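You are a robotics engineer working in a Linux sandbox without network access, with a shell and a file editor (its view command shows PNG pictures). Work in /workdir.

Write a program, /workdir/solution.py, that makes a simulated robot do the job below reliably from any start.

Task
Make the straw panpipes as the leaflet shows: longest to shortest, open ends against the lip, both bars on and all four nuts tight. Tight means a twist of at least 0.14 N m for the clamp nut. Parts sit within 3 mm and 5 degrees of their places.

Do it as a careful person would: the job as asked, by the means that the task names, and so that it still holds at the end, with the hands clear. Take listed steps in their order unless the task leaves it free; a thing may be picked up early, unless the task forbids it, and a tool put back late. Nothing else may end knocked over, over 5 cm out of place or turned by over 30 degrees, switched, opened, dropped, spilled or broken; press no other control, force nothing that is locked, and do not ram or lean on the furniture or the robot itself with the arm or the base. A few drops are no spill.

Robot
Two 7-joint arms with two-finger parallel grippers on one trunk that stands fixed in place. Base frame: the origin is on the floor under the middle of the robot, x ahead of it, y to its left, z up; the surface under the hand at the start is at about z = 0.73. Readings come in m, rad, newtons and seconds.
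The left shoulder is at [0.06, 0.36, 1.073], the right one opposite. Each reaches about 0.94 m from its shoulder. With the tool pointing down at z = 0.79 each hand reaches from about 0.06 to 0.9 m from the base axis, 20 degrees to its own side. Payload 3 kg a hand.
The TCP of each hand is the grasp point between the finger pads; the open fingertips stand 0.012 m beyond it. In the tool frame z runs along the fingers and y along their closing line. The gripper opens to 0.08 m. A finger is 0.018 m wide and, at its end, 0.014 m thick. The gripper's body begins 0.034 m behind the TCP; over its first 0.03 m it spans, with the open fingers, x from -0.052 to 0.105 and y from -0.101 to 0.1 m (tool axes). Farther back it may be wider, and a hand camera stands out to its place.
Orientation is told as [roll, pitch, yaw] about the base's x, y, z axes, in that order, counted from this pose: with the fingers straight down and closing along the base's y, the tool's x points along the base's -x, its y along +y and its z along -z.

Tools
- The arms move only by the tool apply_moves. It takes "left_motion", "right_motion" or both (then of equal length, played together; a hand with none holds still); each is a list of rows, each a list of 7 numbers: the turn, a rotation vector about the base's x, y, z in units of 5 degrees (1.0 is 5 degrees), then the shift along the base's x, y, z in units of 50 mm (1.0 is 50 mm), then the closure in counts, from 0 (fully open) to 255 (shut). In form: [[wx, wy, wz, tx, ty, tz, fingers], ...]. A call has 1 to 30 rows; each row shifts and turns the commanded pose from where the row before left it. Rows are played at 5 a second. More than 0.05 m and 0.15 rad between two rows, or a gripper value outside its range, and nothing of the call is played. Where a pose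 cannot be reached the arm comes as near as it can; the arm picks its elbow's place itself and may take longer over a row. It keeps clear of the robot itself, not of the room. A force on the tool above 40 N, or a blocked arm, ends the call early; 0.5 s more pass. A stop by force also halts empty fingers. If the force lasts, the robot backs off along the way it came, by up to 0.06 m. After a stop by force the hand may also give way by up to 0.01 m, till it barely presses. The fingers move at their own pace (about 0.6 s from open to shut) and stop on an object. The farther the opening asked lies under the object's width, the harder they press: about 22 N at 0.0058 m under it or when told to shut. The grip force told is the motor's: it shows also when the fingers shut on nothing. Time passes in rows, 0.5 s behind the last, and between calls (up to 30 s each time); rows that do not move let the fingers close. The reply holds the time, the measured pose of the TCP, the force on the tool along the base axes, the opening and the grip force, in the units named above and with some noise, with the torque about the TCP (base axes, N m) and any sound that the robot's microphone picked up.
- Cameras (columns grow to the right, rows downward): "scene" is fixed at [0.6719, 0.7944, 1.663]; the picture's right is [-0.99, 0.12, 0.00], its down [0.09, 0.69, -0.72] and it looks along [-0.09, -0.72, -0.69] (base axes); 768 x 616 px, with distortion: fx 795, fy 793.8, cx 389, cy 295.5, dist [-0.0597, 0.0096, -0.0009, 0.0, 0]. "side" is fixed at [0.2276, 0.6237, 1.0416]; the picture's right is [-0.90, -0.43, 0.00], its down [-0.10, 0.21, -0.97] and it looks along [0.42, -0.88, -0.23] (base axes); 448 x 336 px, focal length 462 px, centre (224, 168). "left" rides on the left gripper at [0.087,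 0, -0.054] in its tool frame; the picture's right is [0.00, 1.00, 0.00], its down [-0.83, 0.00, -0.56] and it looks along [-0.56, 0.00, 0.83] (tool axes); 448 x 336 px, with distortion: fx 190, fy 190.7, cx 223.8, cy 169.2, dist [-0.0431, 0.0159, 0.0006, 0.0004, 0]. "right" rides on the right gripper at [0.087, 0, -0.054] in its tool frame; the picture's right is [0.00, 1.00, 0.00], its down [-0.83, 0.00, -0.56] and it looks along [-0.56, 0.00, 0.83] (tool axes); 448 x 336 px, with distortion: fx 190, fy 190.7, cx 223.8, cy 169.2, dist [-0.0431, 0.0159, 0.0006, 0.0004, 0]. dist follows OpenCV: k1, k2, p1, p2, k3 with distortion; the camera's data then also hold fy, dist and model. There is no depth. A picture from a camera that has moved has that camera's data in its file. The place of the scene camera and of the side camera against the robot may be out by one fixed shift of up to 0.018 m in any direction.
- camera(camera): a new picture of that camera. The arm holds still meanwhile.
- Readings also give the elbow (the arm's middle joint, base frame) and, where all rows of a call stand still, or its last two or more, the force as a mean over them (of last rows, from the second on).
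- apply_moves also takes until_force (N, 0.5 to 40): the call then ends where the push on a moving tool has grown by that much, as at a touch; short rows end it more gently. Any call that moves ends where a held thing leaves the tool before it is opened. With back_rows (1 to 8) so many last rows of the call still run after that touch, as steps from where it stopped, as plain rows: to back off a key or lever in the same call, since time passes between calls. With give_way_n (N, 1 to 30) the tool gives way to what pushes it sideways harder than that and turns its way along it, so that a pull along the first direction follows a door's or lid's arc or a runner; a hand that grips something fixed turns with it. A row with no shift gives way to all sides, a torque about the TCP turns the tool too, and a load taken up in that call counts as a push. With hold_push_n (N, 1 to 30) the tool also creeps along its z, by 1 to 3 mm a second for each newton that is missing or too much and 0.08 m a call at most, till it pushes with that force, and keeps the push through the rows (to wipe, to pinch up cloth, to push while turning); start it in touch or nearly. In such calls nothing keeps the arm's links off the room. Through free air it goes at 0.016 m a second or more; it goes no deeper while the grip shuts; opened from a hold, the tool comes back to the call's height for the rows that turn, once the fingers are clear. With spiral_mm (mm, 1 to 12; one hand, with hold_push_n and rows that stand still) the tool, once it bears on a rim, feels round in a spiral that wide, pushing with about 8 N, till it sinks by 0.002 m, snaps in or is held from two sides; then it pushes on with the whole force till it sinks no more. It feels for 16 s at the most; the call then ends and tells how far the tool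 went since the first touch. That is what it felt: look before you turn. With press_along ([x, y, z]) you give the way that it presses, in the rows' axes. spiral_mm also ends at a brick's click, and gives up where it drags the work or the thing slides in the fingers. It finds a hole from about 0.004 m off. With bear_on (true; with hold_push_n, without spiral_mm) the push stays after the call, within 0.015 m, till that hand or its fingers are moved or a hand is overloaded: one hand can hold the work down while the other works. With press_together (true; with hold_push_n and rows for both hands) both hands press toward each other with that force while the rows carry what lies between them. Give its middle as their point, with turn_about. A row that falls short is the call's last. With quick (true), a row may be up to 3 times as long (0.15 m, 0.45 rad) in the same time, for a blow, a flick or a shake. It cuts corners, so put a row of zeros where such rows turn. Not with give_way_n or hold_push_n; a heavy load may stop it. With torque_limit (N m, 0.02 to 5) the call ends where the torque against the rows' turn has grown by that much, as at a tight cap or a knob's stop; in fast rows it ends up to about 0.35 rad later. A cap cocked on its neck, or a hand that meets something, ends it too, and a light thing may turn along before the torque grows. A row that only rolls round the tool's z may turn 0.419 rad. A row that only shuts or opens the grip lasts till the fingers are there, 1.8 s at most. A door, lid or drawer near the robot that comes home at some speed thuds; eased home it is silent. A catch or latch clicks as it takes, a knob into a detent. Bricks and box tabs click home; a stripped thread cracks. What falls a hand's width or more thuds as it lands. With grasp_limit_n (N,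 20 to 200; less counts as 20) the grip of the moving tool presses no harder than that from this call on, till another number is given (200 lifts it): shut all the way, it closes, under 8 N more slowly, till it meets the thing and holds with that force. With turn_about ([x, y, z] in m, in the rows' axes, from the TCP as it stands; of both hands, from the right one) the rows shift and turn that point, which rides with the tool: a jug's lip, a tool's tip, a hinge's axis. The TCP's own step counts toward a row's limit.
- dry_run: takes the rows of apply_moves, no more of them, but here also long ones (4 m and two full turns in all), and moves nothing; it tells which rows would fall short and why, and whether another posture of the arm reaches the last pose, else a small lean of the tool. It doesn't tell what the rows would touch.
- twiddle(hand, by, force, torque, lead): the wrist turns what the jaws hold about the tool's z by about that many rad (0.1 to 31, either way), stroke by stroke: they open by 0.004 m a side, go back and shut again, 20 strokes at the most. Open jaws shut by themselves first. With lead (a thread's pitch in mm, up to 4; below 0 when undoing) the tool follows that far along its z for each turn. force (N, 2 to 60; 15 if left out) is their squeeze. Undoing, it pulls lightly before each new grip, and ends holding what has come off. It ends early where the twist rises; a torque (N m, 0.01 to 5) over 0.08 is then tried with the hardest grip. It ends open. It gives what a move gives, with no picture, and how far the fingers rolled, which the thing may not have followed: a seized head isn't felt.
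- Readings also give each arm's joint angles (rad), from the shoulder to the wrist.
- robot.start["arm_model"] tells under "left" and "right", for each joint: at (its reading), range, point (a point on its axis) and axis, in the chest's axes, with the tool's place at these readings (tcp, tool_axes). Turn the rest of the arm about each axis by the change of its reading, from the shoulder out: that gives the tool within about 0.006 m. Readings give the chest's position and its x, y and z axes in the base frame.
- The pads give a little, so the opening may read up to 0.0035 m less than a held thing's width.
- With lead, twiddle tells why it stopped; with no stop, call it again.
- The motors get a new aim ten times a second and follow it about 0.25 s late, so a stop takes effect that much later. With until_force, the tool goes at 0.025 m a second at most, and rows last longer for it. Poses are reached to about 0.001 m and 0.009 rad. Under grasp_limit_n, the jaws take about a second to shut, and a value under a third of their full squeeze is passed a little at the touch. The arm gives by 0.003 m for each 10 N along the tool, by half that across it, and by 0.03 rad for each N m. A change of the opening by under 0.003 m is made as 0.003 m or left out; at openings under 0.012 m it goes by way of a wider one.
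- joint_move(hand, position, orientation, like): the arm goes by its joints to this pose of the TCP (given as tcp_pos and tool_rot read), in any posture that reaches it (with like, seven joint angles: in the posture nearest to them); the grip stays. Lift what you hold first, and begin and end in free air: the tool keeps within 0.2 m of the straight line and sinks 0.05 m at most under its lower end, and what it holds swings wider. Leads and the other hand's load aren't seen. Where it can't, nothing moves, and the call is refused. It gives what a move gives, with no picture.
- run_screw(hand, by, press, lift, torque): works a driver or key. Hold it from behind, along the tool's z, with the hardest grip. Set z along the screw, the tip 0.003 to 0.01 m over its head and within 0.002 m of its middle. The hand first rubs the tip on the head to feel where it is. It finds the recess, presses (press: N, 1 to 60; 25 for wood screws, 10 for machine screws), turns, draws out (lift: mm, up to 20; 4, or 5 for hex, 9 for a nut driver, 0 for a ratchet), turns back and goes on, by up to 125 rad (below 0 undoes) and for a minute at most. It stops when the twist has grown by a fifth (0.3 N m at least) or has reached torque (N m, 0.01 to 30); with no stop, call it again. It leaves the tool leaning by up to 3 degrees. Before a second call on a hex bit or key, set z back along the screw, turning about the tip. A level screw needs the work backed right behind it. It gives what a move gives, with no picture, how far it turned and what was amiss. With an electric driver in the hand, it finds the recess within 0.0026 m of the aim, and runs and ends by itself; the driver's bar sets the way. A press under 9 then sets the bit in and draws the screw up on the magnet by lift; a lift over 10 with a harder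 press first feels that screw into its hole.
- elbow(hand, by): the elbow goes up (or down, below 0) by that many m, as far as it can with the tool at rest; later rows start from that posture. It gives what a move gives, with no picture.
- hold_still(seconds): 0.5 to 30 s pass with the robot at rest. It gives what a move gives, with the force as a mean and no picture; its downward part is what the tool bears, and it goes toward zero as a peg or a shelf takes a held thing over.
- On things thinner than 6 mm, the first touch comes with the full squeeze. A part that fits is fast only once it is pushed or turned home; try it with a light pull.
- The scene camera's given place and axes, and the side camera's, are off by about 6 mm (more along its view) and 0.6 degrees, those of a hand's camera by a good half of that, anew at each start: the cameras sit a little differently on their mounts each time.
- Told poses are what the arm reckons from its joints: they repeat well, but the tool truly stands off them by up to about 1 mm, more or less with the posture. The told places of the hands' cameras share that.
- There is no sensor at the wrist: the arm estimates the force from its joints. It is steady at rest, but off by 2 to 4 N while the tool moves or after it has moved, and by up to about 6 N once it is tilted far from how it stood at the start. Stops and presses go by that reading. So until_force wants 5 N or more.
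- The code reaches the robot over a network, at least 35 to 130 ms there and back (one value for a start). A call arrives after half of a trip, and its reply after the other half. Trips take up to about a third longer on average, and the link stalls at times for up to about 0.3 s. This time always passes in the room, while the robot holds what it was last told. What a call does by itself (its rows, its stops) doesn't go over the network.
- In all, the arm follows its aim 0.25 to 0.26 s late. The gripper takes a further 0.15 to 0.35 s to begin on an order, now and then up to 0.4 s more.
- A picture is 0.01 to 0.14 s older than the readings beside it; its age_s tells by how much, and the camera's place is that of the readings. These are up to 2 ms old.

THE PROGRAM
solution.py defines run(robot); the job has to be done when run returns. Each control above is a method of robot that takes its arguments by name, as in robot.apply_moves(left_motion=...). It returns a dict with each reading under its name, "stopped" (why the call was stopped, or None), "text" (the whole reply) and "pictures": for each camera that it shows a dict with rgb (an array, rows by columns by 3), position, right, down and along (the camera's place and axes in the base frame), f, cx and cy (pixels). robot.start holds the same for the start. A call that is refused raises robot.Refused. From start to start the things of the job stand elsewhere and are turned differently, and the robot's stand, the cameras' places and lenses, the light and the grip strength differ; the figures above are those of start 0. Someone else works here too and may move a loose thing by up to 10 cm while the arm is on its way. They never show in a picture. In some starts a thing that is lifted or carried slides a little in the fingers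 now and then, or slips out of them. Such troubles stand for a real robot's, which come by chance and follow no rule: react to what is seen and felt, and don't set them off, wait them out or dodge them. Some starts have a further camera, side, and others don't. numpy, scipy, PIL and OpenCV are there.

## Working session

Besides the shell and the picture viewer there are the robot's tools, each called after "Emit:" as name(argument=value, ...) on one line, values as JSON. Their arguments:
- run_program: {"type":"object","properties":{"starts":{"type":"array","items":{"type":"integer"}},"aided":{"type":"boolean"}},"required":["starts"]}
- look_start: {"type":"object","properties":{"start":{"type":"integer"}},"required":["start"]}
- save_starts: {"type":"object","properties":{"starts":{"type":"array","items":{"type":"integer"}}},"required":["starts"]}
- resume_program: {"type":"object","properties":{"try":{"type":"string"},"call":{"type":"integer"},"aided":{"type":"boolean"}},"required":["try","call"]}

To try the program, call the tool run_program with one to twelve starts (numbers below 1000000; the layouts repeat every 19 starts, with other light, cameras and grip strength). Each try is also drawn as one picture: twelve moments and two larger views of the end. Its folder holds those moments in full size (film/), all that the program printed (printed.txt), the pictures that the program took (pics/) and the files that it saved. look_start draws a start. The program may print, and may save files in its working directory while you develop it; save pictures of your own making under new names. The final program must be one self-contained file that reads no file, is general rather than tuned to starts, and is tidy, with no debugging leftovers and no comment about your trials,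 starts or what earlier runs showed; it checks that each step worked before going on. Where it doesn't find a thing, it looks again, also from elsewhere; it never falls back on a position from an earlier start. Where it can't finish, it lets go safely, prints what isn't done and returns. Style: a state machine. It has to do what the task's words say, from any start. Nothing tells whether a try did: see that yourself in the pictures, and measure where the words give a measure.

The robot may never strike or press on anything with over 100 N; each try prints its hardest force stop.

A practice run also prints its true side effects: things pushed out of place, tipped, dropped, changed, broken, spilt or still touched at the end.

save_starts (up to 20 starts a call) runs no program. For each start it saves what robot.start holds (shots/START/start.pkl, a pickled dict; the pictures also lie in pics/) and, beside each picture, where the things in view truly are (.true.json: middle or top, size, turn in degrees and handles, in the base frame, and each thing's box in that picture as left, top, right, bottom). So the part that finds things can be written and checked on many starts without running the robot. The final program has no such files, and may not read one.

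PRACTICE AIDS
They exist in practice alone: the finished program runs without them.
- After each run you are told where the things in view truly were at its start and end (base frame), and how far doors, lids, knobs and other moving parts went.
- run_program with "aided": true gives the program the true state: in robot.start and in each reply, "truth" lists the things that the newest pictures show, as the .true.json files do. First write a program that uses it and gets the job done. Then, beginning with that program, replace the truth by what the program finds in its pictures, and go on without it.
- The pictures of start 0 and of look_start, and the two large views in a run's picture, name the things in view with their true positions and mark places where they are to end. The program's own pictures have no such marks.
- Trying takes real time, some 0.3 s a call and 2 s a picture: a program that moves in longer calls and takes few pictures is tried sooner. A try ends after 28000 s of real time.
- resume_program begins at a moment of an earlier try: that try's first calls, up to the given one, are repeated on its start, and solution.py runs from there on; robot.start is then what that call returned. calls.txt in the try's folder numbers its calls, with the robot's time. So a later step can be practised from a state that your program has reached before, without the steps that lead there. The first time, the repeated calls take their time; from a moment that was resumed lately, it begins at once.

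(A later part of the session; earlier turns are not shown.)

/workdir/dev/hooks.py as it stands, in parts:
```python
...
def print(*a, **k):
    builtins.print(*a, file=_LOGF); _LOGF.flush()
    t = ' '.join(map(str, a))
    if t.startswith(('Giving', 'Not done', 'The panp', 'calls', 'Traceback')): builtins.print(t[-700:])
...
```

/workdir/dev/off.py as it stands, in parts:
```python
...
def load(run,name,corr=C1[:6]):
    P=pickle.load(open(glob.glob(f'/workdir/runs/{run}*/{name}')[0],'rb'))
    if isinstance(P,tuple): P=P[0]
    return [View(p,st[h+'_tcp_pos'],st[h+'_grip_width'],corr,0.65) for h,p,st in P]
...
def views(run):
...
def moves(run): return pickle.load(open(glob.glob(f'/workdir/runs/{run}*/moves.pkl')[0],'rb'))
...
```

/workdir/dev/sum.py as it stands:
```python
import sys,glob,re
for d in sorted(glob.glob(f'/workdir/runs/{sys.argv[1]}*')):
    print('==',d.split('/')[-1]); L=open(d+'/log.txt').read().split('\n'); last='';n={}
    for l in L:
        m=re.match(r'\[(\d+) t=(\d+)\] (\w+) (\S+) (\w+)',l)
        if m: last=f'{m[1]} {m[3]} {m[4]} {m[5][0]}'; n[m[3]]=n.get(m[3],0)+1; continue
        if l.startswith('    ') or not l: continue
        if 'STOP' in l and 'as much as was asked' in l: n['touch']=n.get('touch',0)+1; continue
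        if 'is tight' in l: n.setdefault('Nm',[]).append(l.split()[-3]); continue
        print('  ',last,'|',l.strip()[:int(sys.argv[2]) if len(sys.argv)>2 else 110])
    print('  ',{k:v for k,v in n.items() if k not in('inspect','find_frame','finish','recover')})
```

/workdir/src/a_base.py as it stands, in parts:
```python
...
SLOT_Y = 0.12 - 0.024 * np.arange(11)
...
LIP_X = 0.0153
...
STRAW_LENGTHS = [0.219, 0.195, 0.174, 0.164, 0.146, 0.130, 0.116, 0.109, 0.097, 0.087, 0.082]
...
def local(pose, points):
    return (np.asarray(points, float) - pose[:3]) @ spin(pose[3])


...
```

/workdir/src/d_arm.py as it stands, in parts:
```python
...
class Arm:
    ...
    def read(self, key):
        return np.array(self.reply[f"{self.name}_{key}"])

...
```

Emit:
run_program(starts=[1,2,3,5,6,8,9,11,13,14,16,17], aided=true)

```text
start 1: the program ran to its end; ended at 1209 s after 970 calls; force stops 0; side effects: none; picture: runs/034_start1/film.png
truly, at the start (base frame, m): panpipe frame middle [0.724, -0.22, 0.752], turned -90.0 degrees; long straw pipe middle [0.653, -0.494, 0.75], turned -86.0 degrees; long straw pipe middle [0.643, 0.121, 0.75], turned -90.0 degrees; long straw pipe middle [0.639, -0.621, 0.75], turned -86.0 degrees; long straw pipe middle [0.628, 0.205, 0.75], turned -90.0 degrees; long straw pipe middle [0.619, 0.037, 0.75], turned -90.0 degrees; long straw pipe middle [0.612, -0.538, 0.749], turned -86.0 degrees; long straw pipe middle [0.604, -0.005, 0.75], turned -90.0 degrees; short straw pipe middle [0.6, 0.163, 0.75], turned -90.0 degrees; short straw pipe middle [0.598, -0.582, 0.75], turned -86.0 degrees; short straw pipe middle [0.589, 0.079, 0.75], turned -90.0 degrees; short straw pipe middle [0.582, -0.456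, 0.75], turned -86.0 degrees; clamp bar middle [0.538, -0.218, 0.748], turned -91.0 degrees; clamp bar middle [0.582, -0.219, 0.748], turned -91.0 degrees; clamp nut middle [0.795, 0.045, 0.743], turned -170.0 degrees; clamp nut middle [0.812, -0.451, 0.743], turned -108.0 degrees
truly, at the end (base frame, m): panpipe frame middle [0.683, -0.219, 0.752], turned -91.0 degrees; long straw pipe middle [0.72, -0.1, 0.748], turned -92.0 degrees; long straw pipe middle [0.707, -0.124, 0.748], turned -91.0 degrees; long straw pipe middle [0.697, -0.147, 0.748], turned -92.0 degrees; long straw pipe middle [0.691, -0.171, 0.748], turned -92.0 degrees; long straw pipe middle [0.681, -0.195, 0.748], turned -91.0 degrees; long straw pipe middle [0.672, -0.219, 0.748], turned -91.0 degrees; long straw pipe middle [0.665, -0.242, 0.748], turned -91.0 degrees; short straw pipe middle [0.661, -0.266, 0.748], turned -91.0 degrees; short straw pipe middle [0.654, -0.29, 0.748], turned -91.0 degrees; short straw pipe middle [0.648, -0.314, 0.748], turned -92.0 degrees; short straw pipe middle [0.645, -0.338, 0.748], turned -92.0 degrees; clamp bar middle [0.622, -0.217, 0.759], turned -92.0 degrees; clamp bar middle [0.716, -0.22, 0.759], turned -110.0 degrees; clamp nut middle [0.77, -0.073, 0.771], turned 145.0 degrees; clamp nut middle [0.663, -0.366, 0.771], turned -127.0 degrees
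The panpipes are finished.
calls 970 t 1208.7 cpu 77

start 2: the program ran to its end; ended at 1258 s after 983 calls; force stops 0; side effects: none; picture: runs/034_start2/film.png
truly, at the start (base frame, m): panpipe frame middle [0.724, -0.22, 0.752], turned -90.0 degrees; long straw pipe middle [0.656, -0.477, 0.75], turned -90.0 degrees; long straw pipe middle [0.643, 0.121, 0.75], turned -90.0 degrees; long straw pipe middle [0.633, -0.603, 0.75], turned -90.0 degrees; long straw pipe middle [0.628, 0.205, 0.75], turned -90.0 degrees; long straw pipe middle [0.619, 0.037, 0.75], turned -90.0 degrees; long straw pipe middle [0.612, -0.519, 0.749], turned -90.0 degrees; long straw pipe middle [0.604, -0.005, 0.75], turned -90.0 degrees; short straw pipe middle [0.6, 0.163, 0.75], turned -90.0 degrees; short straw pipe middle [0.595, -0.561, 0.75], turned -90.0 degrees; short straw pipe middle [0.589, 0.079, 0.75], turned -90.0 degrees; short straw pipe middle [0.587, -0.435, 0.75], turned -90.0 degrees; clamp bar middle [0.533, -0.22, 0.748], turned -90.0 degrees; clamp bar middle [0.577, -0.22, 0.748], turned -90.0 degrees; clamp nut middle [0.743, 0.038, 0.743], turned 83.0 degrees; clamp nut middle [0.711, -0.434, 0.743], turned -85.0 degrees
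truly, at the end (base frame, m): panpipe frame middle [0.681, -0.218, 0.752], turned -92.0 degrees; long straw pipe middle [0.72, -0.1, 0.748], turned -92.0 degrees; long straw pipe middle [0.706, -0.124, 0.748], turned -92.0 degrees; long straw pipe middle [0.695, -0.147, 0.748], turned -92.0 degrees; long straw pipe middle [0.689, -0.171, 0.748], turned -92.0 degrees; long straw pipe middle [0.679, -0.195, 0.748], turned -92.0 degrees; long straw pipe middle [0.67, -0.219, 0.748], turned -92.0 degrees; long straw pipe middle [0.663, -0.242, 0.748], turned 88.0 degrees; short straw pipe middle [0.659, -0.266, 0.748], turned -92.0 degrees; short straw pipe middle [0.652, -0.29, 0.748], turned -92.0 degrees; short straw pipe middle [0.646, -0.313, 0.748], turned -92.0 degrees; short straw pipe middle [0.642, -0.337, 0.748], turned -93.0 degrees; clamp bar middle [0.62, -0.216, 0.759], turned -92.0 degrees; clamp bar middle [0.714, -0.22, 0.759], turned -111.0 degrees; clamp nut middle [0.769, -0.074, 0.771], turned 81.0 degrees; clamp nut middle [0.625, -0.068, 0.771], turned -74.0 degrees
The panpipes are finished.
calls 983 t 1258.2 cpu 77

start 3: the program ran to its end; ended at 1346 s after 1073 calls; force stops 0; side effects: none; picture: runs/034_start3/film.png
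truly, at the start (base frame, m): panpipe frame middle [0.724, -0.22, 0.752], turned -90.0 degrees; long straw pipe middle [0.656, -0.477, 0.75], turned -90.0 degrees; long straw pipe middle [0.643, 0.121, 0.75], turned -90.0 degrees; long straw pipe middle [0.633, -0.603, 0.75], turned -90.0 degrees; long straw pipe middle [0.628, 0.205, 0.75], turned -90.0 degrees; long straw pipe middle [0.619, 0.037, 0.75], turned -90.0 degrees; long straw pipe middle [0.612, -0.519, 0.749], turned -90.0 degrees; long straw pipe middle [0.604, -0.005, 0.75], turned -90.0 degrees; short straw pipe middle [0.6, 0.163, 0.75], turned -90.0 degrees; short straw pipe middle [0.595, -0.561, 0.75], turned -90.0 degrees; short straw pipe middle [0.589, 0.079, 0.75], turned -90.0 degrees; short straw pipe middle [0.587, -0.435, 0.75], turned -90.0 degrees; clamp bar middle [0.534, -0.224, 0.748], turned -87.0 degrees; clamp bar middle [0.578, -0.222, 0.748], turned -87.0 degrees; clamp nut middle [0.708, 0.001, 0.743], turned -38.0 degrees; clamp nut middle [0.798, -0.465, 0.743], turned -90.0 degrees
truly, at the end (base frame, m): panpipe frame middle [0.684, -0.221, 0.752], turned -91.0 degrees; long straw pipe middle [0.719, -0.102, 0.748], turned -91.0 degrees; long straw pipe middle [0.707, -0.126, 0.748], turned -91.0 degrees; long straw pipe middle [0.697, -0.149, 0.748], turned -90.0 degrees; long straw pipe middle [0.691, -0.173, 0.748], turned -91.0 degrees; long straw pipe middle [0.682, -0.197, 0.748], turned -91.0 degrees; long straw pipe middle [0.673, -0.221, 0.748], turned -91.0 degrees; long straw pipe middle [0.666, -0.245, 0.748], turned -91.0 degrees; short straw pipe middle [0.663, -0.269, 0.748], turned -171.0 degrees; short straw pipe middle [0.656, -0.293, 0.748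], turned -91.0 degrees; short straw pipe middle [0.65, -0.317, 0.748], turned -91.0 degrees; short straw pipe middle [0.648, -0.341, 0.748], turned -91.0 degrees; clamp bar middle [0.623, -0.22, 0.759], turned -91.0 degrees; clamp bar middle [0.717, -0.221, 0.759], turned -109.0 degrees; clamp nut middle [0.624, -0.072, 0.771], turned -87.0 degrees; clamp nut middle [0.666, -0.369, 0.771], turned -112.0 degrees
The panpipes are finished.
calls 1073 t 1346.4 cpu 90

start 5: the program ran to its end; ended at 1271 s after 974 calls; force stops 0; side effects: none; picture: runs/034_start5/film.png
truly, at the start (base frame, m): panpipe frame middle [0.725, -0.209, 0.752], turned -90.0 degrees; long straw pipe middle [0.656, -0.491, 0.75], turned -94.0 degrees; long straw pipe middle [0.643, 0.121, 0.75], turned -90.0 degrees; long straw pipe middle [0.626, -0.615, 0.75], turned -94.0 degrees; long straw pipe middle [0.628, 0.205, 0.75], turned -90.0 degrees; long straw pipe middle [0.619, 0.037, 0.75], turned -90.0 degrees; long straw pipe middle [0.61, -0.53, 0.749], turned -94.0 degrees; long straw pipe middle [0.604, -0.005, 0.75], turned -90.0 degrees; short straw pipe middle [0.6, 0.163, 0.75], turned -90.0 degrees; short straw pipe middle [0.59, -0.571, 0.75], turned -94.0 degrees; short straw pipe middle [0.589, 0.079, 0.75], turned -90.0 degrees; short straw pipe middle [0.59, -0.445, 0.75], turned -94.0 degrees; clamp bar middle [0.529, -0.214, 0.748], turned -94.0 degrees; clamp bar middle [0.573, -0.217, 0.748], turned -94.0 degrees; clamp nut middle [0.74, 0.043, 0.743], turned 112.0 degrees; clamp nut middle [0.799, -0.488, 0.743], turned -94.0 degrees
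truly, at the end (base frame, m): panpipe frame middle [0.685, -0.211, 0.752], turned -91.0 degrees; long straw pipe middle [0.721, -0.091, 0.748], turned -90.0 degrees; long straw pipe middle [0.708, -0.115, 0.748], turned -90.0 degrees; long straw pipe middle [0.698, -0.139, 0.748], turned -91.0 degrees; long straw pipe middle [0.693, -0.163, 0.748], turned -91.0 degrees; long straw pipe middle [0.683, -0.187, 0.748], turned -91.0 degrees; long straw pipe middle [0.675, -0.211, 0.748], turned -91.0 degrees; long straw pipe middle [0.668, -0.235, 0.748], turned -91.0 degrees; short straw pipe middle [0.664, -0.259, 0.748], turned -91.0 degrees; short straw pipe middle [0.657, -0.283, 0.748], turned -91.0 degrees; short straw pipe middle [0.653, -0.307, 0.748], turned -91.0 degrees; short straw pipe middle [0.649, -0.331, 0.748], turned -91.0 degrees; clamp bar middle [0.624, -0.21, 0.759], turned -91.0 degrees; clamp bar middle [0.718, -0.21, 0.759], turned -109.0 degrees; clamp nut middle [0.769, -0.064, 0.771], turned 28.0 degrees; clamp nut middle [0.622, -0.358, 0.771], turned -112.0 degrees
The panpipes are finished.
calls 974 t 1271.0 cpu 75

start 6: the program ran to its end; ended at 1268 s after 996 calls; force stops 0; side effects: none; picture: runs/034_start6/film.png
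truly, at the start (base frame, m): panpipe frame middle [0.724, -0.22, 0.752], turned -90.0 degrees; long straw pipe middle [0.656, -0.477, 0.75], turned -90.0 degrees; long straw pipe middle [0.643, 0.121, 0.75], turned -90.0 degrees; long straw pipe middle [0.633, -0.603, 0.75], turned -90.0 degrees; long straw pipe middle [0.628, 0.205, 0.75], turned -90.0 degrees; long straw pipe middle [0.619, 0.037, 0.75], turned -90.0 degrees; long straw pipe middle [0.612, -0.519, 0.749], turned -90.0 degrees; long straw pipe middle [0.604, -0.005, 0.75], turned -90.0 degrees; short straw pipe middle [0.6, 0.163, 0.75], turned -90.0 degrees; short straw pipe middle [0.595, -0.561, 0.75], turned -90.0 degrees; short straw pipe middle [0.589, 0.079, 0.75], turned -90.0 degrees; short straw pipe middle [0.587, -0.435, 0.75], turned -90.0 degrees; clamp bar middle [0.538, -0.219, 0.748], turned -90.0 degrees; clamp bar middle [0.582, -0.218, 0.748], turned -90.0 degrees; clamp nut middle [0.714, 0.001, 0.743], turned -51.0 degrees; clamp nut middle [0.798, -0.465, 0.743], turned -90.0 degrees
truly, at the end (base frame, m): panpipe frame middle [0.683, -0.22, 0.752], turned -90.0 degrees; long straw pipe middle [0.719, -0.1, 0.748], turned -90.0 degrees; long straw pipe middle [0.707, -0.124, 0.748], turned -90.0 degrees; long straw pipe middle [0.696, -0.148, 0.748], turned -90.0 degrees; long straw pipe middle [0.693, -0.172, 0.748], turned -90.0 degrees; long straw pipe middle [0.681, -0.197, 0.748], turned -90.0 degrees; long straw pipe middle [0.675, -0.221, 0.748], turned -91.0 degrees; long straw pipe middle [0.666, -0.245, 0.748], turned -90.0 degrees; short straw pipe middle [0.663, -0.268, 0.748], turned -90.0 degrees; short straw pipe middle [0.657, -0.292, 0.748], turned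 -90.0 degrees; short straw pipe middle [0.651, -0.316, 0.748], turned -90.0 degrees; short straw pipe middle [0.649, -0.34, 0.748], turned -90.0 degrees; clamp bar middle [0.622, -0.221, 0.759], turned -90.0 degrees; clamp bar middle [0.716, -0.221, 0.759], turned -109.0 degrees; clamp nut middle [0.767, -0.073, 0.771], turned -47.0 degrees; clamp nut middle [0.62, -0.368, 0.771], turned -92.0 degrees
The panpipes are finished.
calls 996 t 1267.6 cpu 74

start 8: the program ran to its end; ended at 1285 s after 1095 calls; force stops 0; side effects: none; picture: runs/034_start8/film.png
truly, at the start (base frame, m): panpipe frame middle [0.722, -0.233, 0.752], turned -90.0 degrees; long straw pipe middle [0.653, -0.481, 0.75], turned -87.0 degrees; long straw pipe middle [0.643, 0.121, 0.75], turned -90.0 degrees; long straw pipe middle [0.637, -0.608, 0.75], turned -87.0 degrees; long straw pipe middle [0.628, 0.205, 0.75], turned -90.0 degrees; long straw pipe middle [0.619, 0.037, 0.75], turned -90.0 degrees; long straw pipe middle [0.611, -0.526, 0.749], turned -87.0 degrees; long straw pipe middle [0.604, -0.005, 0.75], turned -90.0 degrees; short straw pipe middle [0.6, 0.163, 0.75], turned -90.0 degrees; short straw pipe middle [0.596, -0.569, 0.75], turned -87.0 degrees; short straw pipe middle [0.589, 0.079, 0.75], turned -90.0 degrees; short straw pipe middle [0.582, -0.443, 0.75], turned -87.0 degrees; clamp bar middle [0.525, -0.217, 0.748], turned -87.0 degrees; clamp bar middle [0.569, -0.215, 0.748], turned -87.0 degrees; clamp nut middle [0.727, 0.004, 0.743], turned -87.0 degrees; clamp nut middle [0.737, -0.436, 0.743], turned -95.0 degrees
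truly, at the end (base frame, m): panpipe frame middle [0.683, -0.236, 0.752], turned -92.0 degrees; long straw pipe middle [0.723, -0.117, 0.748], turned -92.0 degrees; long straw pipe middle [0.709, -0.14, 0.748], turned -92.0 degrees; long straw pipe middle [0.698, -0.164, 0.748], turned -92.0 degrees; long straw pipe middle [0.692, -0.187, 0.748], turned -92.0 degrees; long straw pipe middle [0.682, -0.211, 0.748], turned -92.0 degrees; long straw pipe middle [0.672, -0.235, 0.748], turned -92.0 degrees; long straw pipe middle [0.664, -0.259, 0.748], turned -92.0 degrees; short straw pipe middle [0.66, -0.282, 0.748], turned -92.0 degrees; short straw pipe middle [0.654, -0.307, 0.748], turned -92.0 degrees; short straw pipe middle [0.648, -0.33, 0.748], turned -92.0 degrees; short straw pipe middle [0.644, -0.354, 0.748], turned -92.0 degrees; clamp bar middle [0.622, -0.233, 0.759], turned -92.0 degrees; clamp bar middle [0.717, -0.236, 0.759], turned -111.0 degrees; clamp nut middle [0.772, -0.091, 0.771], turned -74.0 degrees; clamp nut middle [0.616, -0.381, 0.771], turned -113.0 degrees
The panpipes are finished.
calls 1095 t 1285.3 cpu 79

start 9: the program ran to its end; ended at 1527 s after 1427 calls; force stops 0; side effects: none; picture: runs/034_start9/film.png
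truly, at the start (base frame, m): panpipe frame middle [0.724, -0.22, 0.752], turned -90.0 degrees; long straw pipe middle [0.656, -0.477, 0.75], turned -90.0 degrees; long straw pipe middle [0.643, 0.121, 0.75], turned -90.0 degrees; long straw pipe middle [0.633, -0.603, 0.75], turned -90.0 degrees; long straw pipe middle [0.628, 0.205, 0.75], turned -90.0 degrees; long straw pipe middle [0.619, 0.037, 0.75], turned -90.0 degrees; long straw pipe middle [0.612, -0.519, 0.749], turned -90.0 degrees; long straw pipe middle [0.604, -0.005, 0.75], turned -90.0 degrees; short straw pipe middle [0.6, 0.163, 0.75], turned -90.0 degrees; short straw pipe middle [0.595, -0.561, 0.75], turned -90.0 degrees; short straw pipe middle [0.589, 0.079, 0.75], turned -90.0 degrees; short straw pipe middle [0.587, -0.435, 0.75], turned -90.0 degrees; clamp bar middle [0.526, -0.224, 0.748], turned -89.0 degrees; clamp bar middle [0.57, -0.223, 0.748], turned -89.0 degrees; clamp nut middle [0.786, 0.041, 0.743], turned 144.0 degrees; clamp nut middle [0.727, -0.433, 0.743], turned 117.0 degrees
truly, at the end (base frame, m): panpipe frame middle [0.681, -0.215, 0.752], turned -92.0 degrees; long straw pipe middle [0.72, -0.097, 0.748], turned -92.0 degrees; long straw pipe middle [0.707, -0.121, 0.748], turned -92.0 degrees; long straw pipe middle [0.696, -0.144, 0.748], turned -92.0 degrees; long straw pipe middle [0.693, -0.168, 0.748], turned -92.0 degrees; long straw pipe middle [0.68, -0.192, 0.748], turned -92.0 degrees; long straw pipe middle [0.673, -0.216, 0.748], turned -92.0 degrees; long straw pipe middle [0.663, -0.239, 0.748], turned -92.0 degrees; short straw pipe middle [0.658, -0.263, 0.748], turned -92.0 degrees; short straw pipe middle [0.651, -0.287, 0.748], turned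 -92.0 degrees; short straw pipe middle [0.647, -0.311, 0.748], turned -92.0 degrees; short straw pipe middle [0.642, -0.334, 0.748], turned -92.0 degrees; clamp bar middle [0.62, -0.213, 0.759], turned -92.0 degrees; clamp bar middle [0.714, -0.217, 0.759], turned -111.0 degrees; clamp nut middle [0.77, -0.071, 0.771], turned 82.0 degrees; clamp nut middle [0.659, -0.363, 0.771], turned 97.0 degrees
The panpipes are finished.
calls 1427 t 1527.1 cpu 101

start 11: the program ran to its end; ended at 1174 s after 909 calls; force stops 0; side effects: none; picture: runs/034_start11/film.png
truly, at the start (base frame, m): panpipe frame middle [0.724, -0.27, 0.752], turned -90.0 degrees; long straw pipe middle [0.656, -0.527, 0.75], turned -90.0 degrees; long straw pipe middle [0.643, 0.071, 0.75], turned -90.0 degrees; long straw pipe middle [0.633, -0.653, 0.75], turned -90.0 degrees; long straw pipe middle [0.628, 0.155, 0.75], turned -90.0 degrees; long straw pipe middle [0.619, -0.013, 0.75], turned -90.0 degrees; long straw pipe middle [0.612, -0.569, 0.749], turned -90.0 degrees; long straw pipe middle [0.604, -0.055, 0.75], turned -90.0 degrees; short straw pipe middle [0.6, 0.113, 0.75], turned -90.0 degrees; short straw pipe middle [0.595, -0.611, 0.75], turned -90.0 degrees; short straw pipe middle [0.589, 0.029, 0.75], turned -90.0 degrees; short straw pipe middle [0.587, -0.485, 0.75], turned -90.0 degrees; clamp bar middle [0.533, -0.27, 0.748], turned -90.0 degrees; clamp bar middle [0.577, -0.27, 0.748], turned -90.0 degrees; clamp nut middle [0.72, -0.018, 0.743], turned -136.0 degrees; clamp nut middle [0.739, -0.487, 0.743], turned -1.0 degrees
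truly, at the end (base frame, m): panpipe frame middle [0.683, -0.272, 0.752], turned -91.0 degrees; long straw pipe middle [0.72, -0.153, 0.748], turned -91.0 degrees; long straw pipe middle [0.708, -0.177, 0.748], turned -91.0 degrees; long straw pipe middle [0.696, -0.201, 0.748], turned -91.0 degrees; long straw pipe middle [0.691, -0.225, 0.748], turned -91.0 degrees; long straw pipe middle [0.681, -0.248, 0.748], turned -91.0 degrees; long straw pipe middle [0.673, -0.272, 0.748], turned -91.0 degrees; long straw pipe middle [0.665, -0.295, 0.748], turned -91.0 degrees; short straw pipe middle [0.661, -0.32, 0.748], turned -91.0 degrees; short straw pipe middle [0.655, -0.344, 0.748], turned -91.0 degrees; short straw pipe middle [0.649, -0.368, 0.748], turned -91.0 degrees; short straw pipe middle [0.647, -0.392, 0.748], turned -91.0 degrees; clamp bar middle [0.622, -0.271, 0.759], turned -91.0 degrees; clamp bar middle [0.716, -0.273, 0.759], turned -110.0 degrees; clamp nut middle [0.769, -0.126, 0.771], turned -127.0 degrees; clamp nut middle [0.663, -0.42, 0.771], turned -16.0 degrees
The panpipes are finished.
calls 909 t 1174.4 cpu 75

start 13: the program ran to its end; ended at 665 s after 421 calls; force stops 0; side effects: none; picture: runs/034_start13/film.png
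truly, at the start (base frame, m): panpipe frame middle [0.723, -0.32, 0.752], turned -90.0 degrees; long straw pipe middle [0.656, -0.577, 0.75], turned -90.0 degrees; long straw pipe middle [0.644, 0.021, 0.75], turned -90.0 degrees; long straw pipe middle [0.633, -0.703, 0.75], turned -90.0 degrees; long straw pipe middle [0.628, 0.105, 0.75], turned -90.0 degrees; long straw pipe middle [0.619, -0.063, 0.75], turned -90.0 degrees; long straw pipe middle [0.612, -0.619, 0.749], turned -90.0 degrees; long straw pipe middle [0.604, -0.105, 0.75], turned -90.0 degrees; short straw pipe middle [0.601, 0.063, 0.75], turned -90.0 degrees; short straw pipe middle [0.595, -0.661, 0.75], turned -90.0 degrees; short straw pipe middle [0.59, -0.021, 0.75], turned -90.0 degrees; short straw pipe middle [0.587, -0.535, 0.75], turned -90.0 degrees; clamp bar middle [0.542, -0.319, 0.748], turned -90.0 degrees; clamp bar middle [0.586, -0.318, 0.748], turned -90.0 degrees; clamp nut middle [0.827, -0.077, 0.738], turned -14.0 degrees; clamp nut middle [0.802, -0.549, 0.743], turned 135.0 degrees
truly, at the end (base frame, m): panpipe frame middle [0.682, -0.319, 0.752], turned -90.0 degrees; long straw pipe middle [0.717, -0.199, 0.748], turned -90.0 degrees; long straw pipe middle [0.704, -0.223, 0.748], turned -90.0 degrees; long straw pipe middle [0.694, -0.247, 0.748], turned -90.0 degrees; long straw pipe middle [0.689, -0.271, 0.748], turned -90.0 degrees; long straw pipe middle [0.68, -0.294, 0.748], turned -90.0 degrees; long straw pipe middle [0.671, -0.318, 0.748], turned -90.0 degrees; long straw pipe middle [0.664, -0.343, 0.748], turned -90.0 degrees; short straw pipe middle [0.661, -0.367, 0.748], turned -90.0 degrees; short straw pipe middle [0.655, -0.391, 0.748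], turned -90.0 degrees; short straw pipe middle [0.649, -0.414, 0.748], turned 65.0 degrees; short straw pipe middle [0.647, -0.438, 0.748], turned -90.0 degrees; clamp bar middle [0.621, -0.319, 0.759], turned -90.0 degrees; clamp bar middle [0.716, -0.32, 0.759], turned -109.0 degrees; clamp nut middle [0.827, -0.077, 0.738], turned -14.0 degrees; clamp nut middle [0.802, -0.549, 0.743], turned 135.0 degrees
Giving up: too many tries (nut, 0).
Not done: the rear left nut, the front left nut, the rear right nut, the front right nut.
calls 421 t 664.8 cpu 67

start 14: the program ran to its end; ended at 1315 s after 999 calls; force stops 0; side effects: none; picture: runs/034_start14/film.png
truly, at the start (base frame, m): panpipe frame middle [0.723, -0.288, 0.752], turned -90.0 degrees; long straw pipe middle [0.654, -0.558, 0.75], turned -87.0 degrees; long straw pipe middle [0.643, 0.071, 0.75], turned -90.0 degrees; long straw pipe middle [0.637, -0.685, 0.75], turned -87.0 degrees; long straw pipe middle [0.628, 0.155, 0.75], turned -90.0 degrees; long straw pipe middle [0.619, -0.013, 0.75], turned -90.0 degrees; long straw pipe middle [0.612, -0.603, 0.749], turned -87.0 degrees; long straw pipe middle [0.604, -0.055, 0.75], turned -90.0 degrees; short straw pipe middle [0.6, 0.113, 0.75], turned -90.0 degrees; short straw pipe middle [0.597, -0.645, 0.75], turned -87.0 degrees; short straw pipe middle [0.589, 0.029, 0.75], turned -90.0 degrees; short straw pipe middle [0.583, -0.52, 0.75], turned -87.0 degrees; clamp bar middle [0.533, -0.263, 0.748], turned -90.0 degrees; clamp bar middle [0.577, -0.263, 0.748], turned -90.0 degrees; clamp nut middle [0.807, -0.006, 0.743], turned -104.0 degrees; clamp nut middle [0.791, -0.571, 0.743], turned 5.0 degrees
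truly, at the end (base frame, m): panpipe frame middle [0.682, -0.289, 0.752], turned -90.0 degrees; long straw pipe middle [0.718, -0.169, 0.748], turned -91.0 degrees; long straw pipe middle [0.705, -0.193, 0.748], turned -90.0 degrees; long straw pipe middle [0.695, -0.217, 0.748], turned -90.0 degrees; long straw pipe middle [0.69, -0.241, 0.748], turned -90.0 degrees; long straw pipe middle [0.681, -0.265, 0.748], turned -90.0 degrees; long straw pipe middle [0.672, -0.289, 0.748], turned -91.0 degrees; long straw pipe middle [0.665, -0.313, 0.748], turned -90.0 degrees; short straw pipe middle [0.664, -0.337, 0.748], turned -91.0 degrees; short straw pipe middle [0.657, -0.361, 0.748], turned -90.0 degrees; short straw pipe middle [0.657, -0.385, 0.748], turned -91.0 degrees; short straw pipe middle [0.649, -0.408, 0.748], turned -90.0 degrees; clamp bar middle [0.622, -0.288, 0.759], turned -90.0 degrees; clamp bar middle [0.716, -0.288, 0.759], turned -109.0 degrees; clamp nut middle [0.622, -0.14, 0.771], turned -121.0 degrees; clamp nut middle [0.62, -0.436, 0.771], turned 9.0 degrees
The panpipes are finished.
calls 999 t 1314.7 cpu 84

start 16: the program ran to its end; ended at 1257 s after 960 calls; force stops 0; side effects: none; picture: runs/034_start16/film.png
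truly, at the start (base frame, m): panpipe frame middle [0.723, -0.17, 0.752], turned -90.0 degrees; long straw pipe middle [0.66, -0.438, 0.75], turned -89.0 degrees; long straw pipe middle [0.644, 0.171, 0.75], turned -90.0 degrees; long straw pipe middle [0.64, -0.564, 0.75], turned -89.0 degrees; long straw pipe middle [0.628, 0.255, 0.75], turned -90.0 degrees; long straw pipe middle [0.619, 0.087, 0.75], turned -90.0 degrees; long straw pipe middle [0.617, -0.481, 0.749], turned -89.0 degrees; long straw pipe middle [0.604, 0.045, 0.75], turned -90.0 degrees; short straw pipe middle [0.601, 0.213, 0.75], turned -90.0 degrees; short straw pipe middle [0.601, -0.523, 0.75], turned -89.0 degrees; short straw pipe middle [0.59, 0.129, 0.75], turned -90.0 degrees; short straw pipe middle [0.591, -0.397, 0.75], turned -89.0 degrees; clamp bar middle [0.533, -0.17, 0.748], turned -90.0 degrees; clamp bar middle [0.577, -0.17, 0.748], turned -90.0 degrees; clamp nut middle [0.722, 0.088, 0.743], turned -11.0 degrees; clamp nut middle [0.789, -0.402, 0.743], turned -166.0 degrees
truly, at the end (base frame, m): panpipe frame middle [0.683, -0.17, 0.752], turned -90.0 degrees; long straw pipe middle [0.718, -0.05, 0.748], turned -90.0 degrees; long straw pipe middle [0.707, -0.074, 0.748], turned -90.0 degrees; long straw pipe middle [0.695, -0.098, 0.748], turned -90.0 degrees; long straw pipe middle [0.69, -0.122, 0.748], turned -91.0 degrees; long straw pipe middle [0.681, -0.146, 0.748], turned -90.0 degrees; long straw pipe middle [0.673, -0.169, 0.748], turned -90.0 degrees; long straw pipe middle [0.666, -0.194, 0.748], turned -90.0 degrees; short straw pipe middle [0.662, -0.218, 0.748], turned -90.0 degrees; short straw pipe middle [0.656, -0.242, 0.748], turned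 -90.0 degrees; short straw pipe middle [0.651, -0.265, 0.748], turned -90.0 degrees; short straw pipe middle [0.649, -0.289, 0.748], turned -91.0 degrees; clamp bar middle [0.622, -0.17, 0.759], turned -90.0 degrees; clamp bar middle [0.716, -0.17, 0.759], turned -109.0 degrees; clamp nut middle [0.767, -0.022, 0.771], turned -11.0 degrees; clamp nut middle [0.666, -0.318, 0.771], turned -172.0 degrees
The panpipes are finished.
calls 960 t 1256.5 cpu 73

start 17: the program ran to its end; ended at 1213 s after 975 calls; force stops 0; side effects: none; picture: runs/034_start17/film.png
truly, at the start (base frame, m): panpipe frame middle [0.724, -0.22, 0.752], turned -90.0 degrees; long straw pipe middle [0.656, -0.477, 0.75], turned -90.0 degrees; long straw pipe middle [0.643, 0.121, 0.75], turned -90.0 degrees; long straw pipe middle [0.633, -0.603, 0.75], turned -90.0 degrees; long straw pipe middle [0.628, 0.205, 0.75], turned -90.0 degrees; long straw pipe middle [0.619, 0.037, 0.75], turned -90.0 degrees; long straw pipe middle [0.612, -0.519, 0.749], turned -90.0 degrees; long straw pipe middle [0.604, -0.005, 0.75], turned -90.0 degrees; short straw pipe middle [0.6, 0.163, 0.75], turned -90.0 degrees; short straw pipe middle [0.595, -0.561, 0.75], turned -90.0 degrees; short straw pipe middle [0.589, 0.079, 0.75], turned -90.0 degrees; short straw pipe middle [0.587, -0.435, 0.75], turned -90.0 degrees; clamp bar middle [0.533, -0.22, 0.748], turned -90.0 degrees; clamp bar middle [0.577, -0.22, 0.748], turned -90.0 degrees; clamp nut middle [0.764, 0.015, 0.743], turned 116.0 degrees; clamp nut middle [0.811, -0.452, 0.743], turned 151.0 degrees
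truly, at the end (base frame, m): panpipe frame middle [0.682, -0.221, 0.752], turned -91.0 degrees; long straw pipe middle [0.72, -0.101, 0.748], turned -91.0 degrees; long straw pipe middle [0.706, -0.126, 0.748], turned -91.0 degrees; long straw pipe middle [0.696, -0.149, 0.748], turned -91.0 degrees; long straw pipe middle [0.692, -0.174, 0.748], turned -91.0 degrees; long straw pipe middle [0.681, -0.197, 0.748], turned -91.0 degrees; long straw pipe middle [0.673, -0.221, 0.748], turned -91.0 degrees; long straw pipe middle [0.665, -0.245, 0.748], turned -92.0 degrees; short straw pipe middle [0.662, -0.269, 0.748], turned -91.0 degrees; short straw pipe middle [0.656, -0.292, 0.748], turned -169.0 degrees; short straw pipe middle [0.649, -0.316, 0.748], turned -91.0 degrees; short straw pipe middle [0.646, -0.341, 0.748], turned -91.0 degrees; clamp bar middle [0.622, -0.22, 0.759], turned -91.0 degrees; clamp bar middle [0.715, -0.222, 0.759], turned -110.0 degrees; clamp nut middle [0.624, -0.072, 0.771], turned 58.0 degrees; clamp nut middle [0.664, -0.369, 0.771], turned 146.0 degrees
The panpipes are finished.
calls 975 t 1213.0 cpu 72
```

```bash
cd /workdir; python3 dev/sum.py 034
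```

```text
== 034_start1
   969 finish 3 r | The panpipes are finished.
   969 finish 3 r | calls 970 t 1208.7 cpu 77
   {'draw_frame_in': 1, 'fetch_straw': 11, 'lay_straw': 11, 'seat_straw': 11, 'fetch_bar': 2, 'lay_bar': 2, 'fetch_nut': 4, 'start_nut': 4, 'run_nut_down': 4, 'tighten_nut': 4, 'Nm': ['0.30', '0.42', '0.44', '0.45']}
== 034_start11
   908 finish 3 r | The panpipes are finished.
   908 finish 3 r | calls 909 t 1174.4 cpu 75
   {'draw_frame_in': 1, 'fetch_straw': 11, 'lay_straw': 11, 'seat_straw': 12, 'fetch_bar': 2, 'lay_bar': 2, 'fetch_nut': 4, 'start_nut': 4, 'run_nut_down': 4, 'tighten_nut': 4, 'Nm': ['0.39', '0.29', '0.41', '0.32'], 'square_frame': 1}
== 034_start13
   342 fetch_bar black r | fetch_bar: the fingers closed to 0 mm
   380 fetch_nut 0 r | fetch_nut: the right hand does not get to [ 0.72  -0.043  0.96 ]
   385 fetch_nut 0 r | fetch_nut: the right hand does not get to [ 0.72  -0.043  0.96 ]
   390 fetch_nut 0 r | fetch_nut: the right hand does not get to [ 0.72  -0.043  0.96 ]
   395 fetch_nut 0 r | fetch_nut: the right hand does not get to [ 0.72  -0.043  0.96 ]
   400 fetch_nut 0 r | fetch_nut: the right hand does not get to [ 0.72  -0.043  0.96 ]
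   405 fetch_nut 0 r | fetch_nut: the right hand does not get to [ 0.72  -0.043  0.96 ]
   410 fetch_nut 0 r | fetch_nut: the right hand does not get to [ 0.72  -0.043  0.96 ]
   415 fetch_nut 0 r | fetch_nut: the right hand does not get to [ 0.72  -0.043  0.96 ]
   420 fetch_nut 0 r | Giving up: too many tries (nut, 0).
   420 recover 0 r | Not done: the rear left nut, the front left nut, the rear right nut, the front right nut.
   420 recover 0 r | calls 421 t 664.8 cpu 67
   {'draw_frame_in': 1, 'fetch_straw': 11, 'lay_straw': 11, 'seat_straw': 11, 'fetch_bar': 4, 'lay_bar': 3, 'touch': 2, 'set_bar_aside': 1, 'fetch_nut': 9}
== 034_start14
   319 fetch_bar black r | STOP 330 stopped in row 4 (right hand): the held thing left the tool; the commanded pose is now the measured o
   319 fetch_bar black r | fetch_bar: the right hand was stopped: stopped in row 4 (right hand): the held thing left the tool; the comman
   998 finish 3 r | The panpipes are finished.
   998 finish 3 r | calls 999 t 1314.7 cpu 84
   {'draw_frame_in': 1, 'fetch_straw': 11, 'lay_straw': 11, 'seat_straw': 17, 'fetch_bar': 3, 'lay_bar': 2, 'fetch_nut': 5, 'start_nut': 5, 'run_nut_down': 4, 'tighten_nut': 4, 'Nm': ['0.38', '0.38', '0.36', '0.40'], 'set_nut_aside': 1, 'square_frame': 1}
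== 034_start16
   959 finish 3 r | The panpipes are finished.
   959 finish 3 r | calls 960 t 1256.5 cpu 73
   {'draw_frame_in': 1, 'fetch_straw': 11, 'lay_straw': 11, 'seat_straw': 11, 'fetch_bar': 2, 'lay_bar': 2, 'fetch_nut': 4, 'start_nut': 4, 'run_nut_down': 4, 'tighten_nut': 4, 'Nm': ['0.35', '0.31', '0.19', '0.32'], 'square_frame': 3}
== 034_start17
   974 finish 3 r | The panpipes are finished.
   974 finish 3 r | calls 975 t 1213.0 cpu 72
   {'draw_frame_in': 1, 'fetch_straw': 11, 'lay_straw': 11, 'seat_straw': 11, 'fetch_bar': 2, 'lay_bar': 2, 'fetch_nut': 5, 'start_nut': 4, 'run_nut_down': 4, 'tighten_nut': 4, 'Nm': ['0.41', '0.49', '0.34', '0.34'], 'set_nut_aside': 1, 'square_frame': 1}
== 034_start2
   982 finish 3 r | The panpipes are finished.
   982 finish 3 r | calls 983 t 1258.2 cpu 77
   {'draw_frame_in': 1, 'fetch_straw': 11, 'lay_straw': 11, 'seat_straw': 11, 'fetch_bar': 2, 'lay_bar': 2, 'fetch_nut': 5, 'start_nut': 4, 'run_nut_down': 4, 'tighten_nut': 4, 'Nm': ['0.34', '0.37', '0.35', '0.34'], 'set_nut_aside': 1}
== 034_start3
   1072 finish 3 r | The panpipes are finished.
   1072 finish 3 r | calls 1073 t 1346.4 cpu 90
   {'draw_frame_in': 1, 'fetch_straw': 11, 'lay_straw': 11, 'seat_straw': 11, 'fetch_bar': 3, 'lay_bar': 3, 'set_bar_aside': 1, 'fetch_nut': 4, 'start_nut': 4, 'run_nut_down': 4, 'tighten_nut': 4, 'Nm': ['0.43', '0.39', '0.27', '0.36'], 'square_frame': 1}
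== 034_start5
   306 fetch_nut 0 r | fetch_nut: the fingers closed to 0 mm
   973 finish 3 r | The panpipes are finished.
   973 finish 3 r | calls 974 t 1271.0 cpu 75
   {'draw_frame_in': 1, 'fetch_straw': 11, 'lay_straw': 11, 'seat_straw': 11, 'fetch_bar': 2, 'lay_bar': 2, 'fetch_nut': 6, 'start_nut': 4, 'run_nut_down': 4, 'tighten_nut': 4, 'Nm': ['0.33', '0.34', '0.43', '0.30'], 'set_nut_aside': 1, 'square_frame': 1}
== 034_start6
   995 finish 3 r | The panpipes are finished.
   995 finish 3 r | calls 996 t 1267.6 cpu 74
   {'draw_frame_in': 1, 'fetch_straw': 11, 'lay_straw': 11, 'seat_straw': 14, 'fetch_bar': 2, 'lay_bar': 2, 'fetch_nut': 4, 'start_nut': 4, 'run_nut_down': 5, 'tighten_nut': 5, 'Nm': ['0.26', '0.34', '0.32', '0.37'], 'square_frame': 3}
== 034_start8
   1094 finish 3 r | The panpipes are finished.
   1094 finish 3 r | calls 1095 t 1285.3 cpu 79
   {'draw_frame_in': 1, 'fetch_straw': 11, 'lay_straw': 11, 'seat_straw': 11, 'fetch_bar': 2, 'lay_bar': 2, 'fetch_nut': 4, 'start_nut': 4, 'run_nut_down': 4, 'tighten_nut': 4, 'Nm': ['0.47', '0.41', '0.27', '0.38'], 'square_frame': 2}
== 034_start9
   436 tighten_nut 0 r | tighten_nut: the nut does not come tight
   1426 finish 3 r | The panpipes are finished.
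   1426 finish 3 r | calls 1427 t 1527.1 cpu 101
   {'draw_frame_in': 1, 'fetch_straw': 11, 'lay_straw': 11, 'seat_straw': 19, 'fetch_bar': 2, 'lay_bar': 2, 'fetch_nut': 5, 'start_nut': 4, 'run_nut_down': 6, 'tighten_nut': 6, 'Nm': ['0.42', '0.38', '0.45', '0.49'], 'set_nut_aside': 1}
```

```bash
cd /workdir; ls runs/034_start14; python3 - <<'E'
exec(open('/workdir/dev/off.py').read())
M=moves('034_start14')
tr=[m for m in M if m[8]][-1][8]
for t in tr[:3]+tr[-4:]: print(t)
print(len(tr))
E
cat runs/034_start14/printed.txt | head; grep -n "seat_straw\|lay_straw\|held_straw" runs/034_start14/log.txt | sed -n 22,50p | cut -c1-110
```

```text
calls.txt
film
film.png
log.txt
moves.pkl
pics
printed.txt
snaps.pkl
solution.py
views.pkl
{'name': 'panpipe frame', 'centre': [0.682, -0.289, 0.752], 'size': [0.324, 0.203, 0.045], 'yaw': -90.0, 'tilt': 0, 'foot_top_z': [0.73, 0.775]}
{'name': 'long straw pipe', 'centre': [0.718, -0.169, 0.748], 'size': [0.012, 0.012, 0.219], 'yaw': -91.0, 'tilt': 90, 'foot_top_z': [0.742, 0.754]}
{'name': 'long straw pipe', 'centre': [0.705, -0.193, 0.748], 'size': [0.012, 0.012, 0.195], 'yaw': -90.0, 'tilt': 90, 'foot_top_z': [0.742, 0.754]}
{'name': 'clamp bar', 'centre': [0.622, -0.288, 0.759], 'size': [0.318, 0.016, 0.01], 'yaw': -90.0, 'tilt': 0, 'foot_top_z': [0.754, 0.764]}
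{'name': 'clamp bar', 'centre': [0.716, -0.288, 0.759], 'size': [0.334, 0.016, 0.01], 'yaw': -109.0, 'tilt': 0, 'foot_top_z': [0.754, 0.764]}
{'name': 'clamp nut', 'centre': [0.622, -0.14, 0.771], 'size': [0.022, 0.022, 0.014], 'yaw': -121.0, 'tilt': 0, 'foot_top_z': [0.764, 0.778]}
{'name': 'clamp nut', 'centre': [0.62, -0.436, 0.771], 'size': [0.022, 0.022, 0.014], 'yaw': 9.0, 'tilt': 0, 'foot_top_z': [0.764, 0.778]}
16
The panpipes are finished.
calls 999 t 1314.7 cpu 84
48:[175 t=270] seat_straw 6 right 
52:[191 t=295] lay_straw 7 right 
53:     193 measure_held_straw [623.0, -336.1, 812.0, -3.8, -5.5]
54:[196 t=304] seat_straw 7 right 
58:[214 t=338] lay_straw 8 right 
59:     216 measure_held_straw [623.8, -360.5, 811.9, 6.4, -5.8]
60:[219 t=346] seat_straw 8 right 
62:[225 t=355] seat_straw 8 right 
64:[231 t=365] seat_straw 8 right 
68:[247 t=392] lay_straw 9 right 
69:     249 measure_held_straw [625.0, -384.7, 811.8, -5.7, -5.4]
70:[252 t=401] seat_straw 9 right 
74:[270 t=430] lay_straw 10 right 
75:     272 measure_held_straw [623.1, -408.0, 811.9, 5.5, -7.0]
76:[275 t=437] seat_straw 10 right 
78:[281 t=446] seat_straw 10 right 
80:[287 t=457] seat_straw 10 right 
82:[293 t=468] seat_straw 10 right 
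```

```bash
cd /workdir; cat > dev/chk.py <<'E'
"""chk.py RUN: straw gaps (mm) from the truth of aided runs"""
exec(open('/workdir/dev/off.py').read())
import re
def gaps(tr,yaw):
    f=[t for t in tr if 'frame' in t['name']][0]; out=[None]*11
    pose=np.r_[f['centre'],yaw]
    for t in tr:
        if 'straw' in t['name']:
            n=int(np.argmin(np.abs(np.array(STRAW_LENGTHS)-t['size'][2]))); p=local(pose,t['centre'])
            if abs(p[1]-SLOT_Y[n])<0.006 and abs(p[0])<0.1: out[n]=round(1000*(p[0]+0.0909-STRAW_LENGTHS[n]/2-LIP_X),1)
    return out
if __name__=='__main__' and len(sys.argv)>1:
  for d in sorted(glob.glob(f'/workdir/runs/{sys.argv[1]}*')):
    V=pickle.load(open(d+'/views.pkl','rb')); r=[v for v in V if v[8]=='inspect'][-1]
    M=pickle.load(open(d+'/moves.pkl','rb')); tr=[m for m in M if m[8]][-1][8]
    S=pickle.load(open(d+'/snaps.pkl','rb')); fr=pickle.loads(S[max(S)])[1]['frame']
    print(d.split('/')[-1].ljust(13),' '.join('  -- ' if g is None else '%5.1f'%g for g in gaps(tr,fr[3])),[t['centre'][2] for t in tr if 'clamp' in t['name']])
E
python3 dev/chk.py 034; python3 dev/chk.py 027
```

```text
034_start1      0.1  -0.3   0.8   0.4  -0.0  -0.4   0.2   0.3  -0.1  -0.5  -0.4 [0.759, 0.759, 0.771, 0.771]
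034_start11     0.6   1.1   0.1   0.6   0.1   0.6   0.1   0.1   0.6   0.1   1.1 [0.759, 0.759, 0.771, 0.771]
034_start13     0.2  -0.6   0.1   0.2   0.4  -0.4  -0.2   0.5   0.6  -0.2   0.5 [0.759, 0.759, 0.738, 0.743]
034_start14     1.4   0.5   1.2   1.3   1.5   0.6   0.7   3.4   2.5   7.7   2.3 [0.759, 0.759, 0.771, 0.771]
034_start16     0.3   1.5   0.1   0.3   0.4   0.6   0.8   0.4   0.6   0.7   1.4 [0.759, 0.759, 0.771, 0.771]
034_start17     2.1   0.6   1.4   2.8   1.2   1.6   1.0   1.9   2.3   0.6   0.6 [0.759, 0.759, 0.771, 0.771]
034_start2      0.6  -0.4  -0.1  -0.2  -0.3  -0.4   0.5   0.9   0.8   0.7   0.1 [0.759, 0.759, 0.771, 0.771]
034_start3     -0.3  -0.0   0.7   0.0   0.3  -0.4  -0.1   0.7  -0.0  -0.8   0.0 [0.759, 0.759, 0.771, 0.771]
034_start5      1.1   0.3   1.0   1.2   0.4   0.6   0.8   0.5  -0.3   0.9  -0.4 [0.759, 0.759, 0.771, 0.771]
034_start6      1.3   1.4   1.1   3.3   0.4   2.6   0.8   1.4   1.6   0.8   1.4 [0.759, 0.759, 0.771, 0.771]
034_start8      1.7   0.5   0.9   0.8   0.7  -0.4  -0.5  -0.2   0.7   0.6  -0.0 [0.759, 0.759, 0.771, 0.771]
034_start9      0.5   0.4   0.8   3.8   0.7   2.6   0.5  -0.0  -0.1   1.9   0.3 [0.759, 0.759, 0.771, 0.771]
027_start10     --    --    --    --    --    --   25.7  46.2  67.2   --    --  [0.774, 0.768, 0.774, 0.787]
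027_start12     0.2  -0.4  -0.5  -0.1  -0.8  -0.4  -0.0   1.9   0.2   0.6   0.5 [0.759, 0.759, 0.737, 0.771]
027_start18    -0.5  -0.2  -0.4  -0.0   0.3  -0.4   0.9  -0.3   0.0  -0.6   0.2 [0.759, 0.759, 0.771, 0.771]
027_start20     3.1   1.9   1.2   1.0   0.8   0.6   0.4   0.7   0.5   0.3  -0.4 [0.759, 0.759, 0.771, 0.771]
027_start21    -0.3  -0.6  -0.4   0.2  -0.1   0.6   0.3   0.4   0.1  -0.2  -0.0 [0.759, 0.759, 0.771, 0.771]
027_start22     0.6   0.5  -0.1  -0.2  -0.3  -0.4  -0.5  -0.1  -0.2  -0.3   0.1 [0.759, 0.759, 0.743, 0.743]
027_start23     0.6   2.1   2.1   2.6   3.1   1.6   2.1   3.1   2.6   2.1   3.1 [0.759, 0.759, 0.771, 0.771]
027_start7     -0.3  -0.4  -1.0  -1.1  -0.3  -0.4  -0.5  -1.1  -1.3  -0.4  -1.0 [0.759, 0.738, 0.743, 0.743]
```

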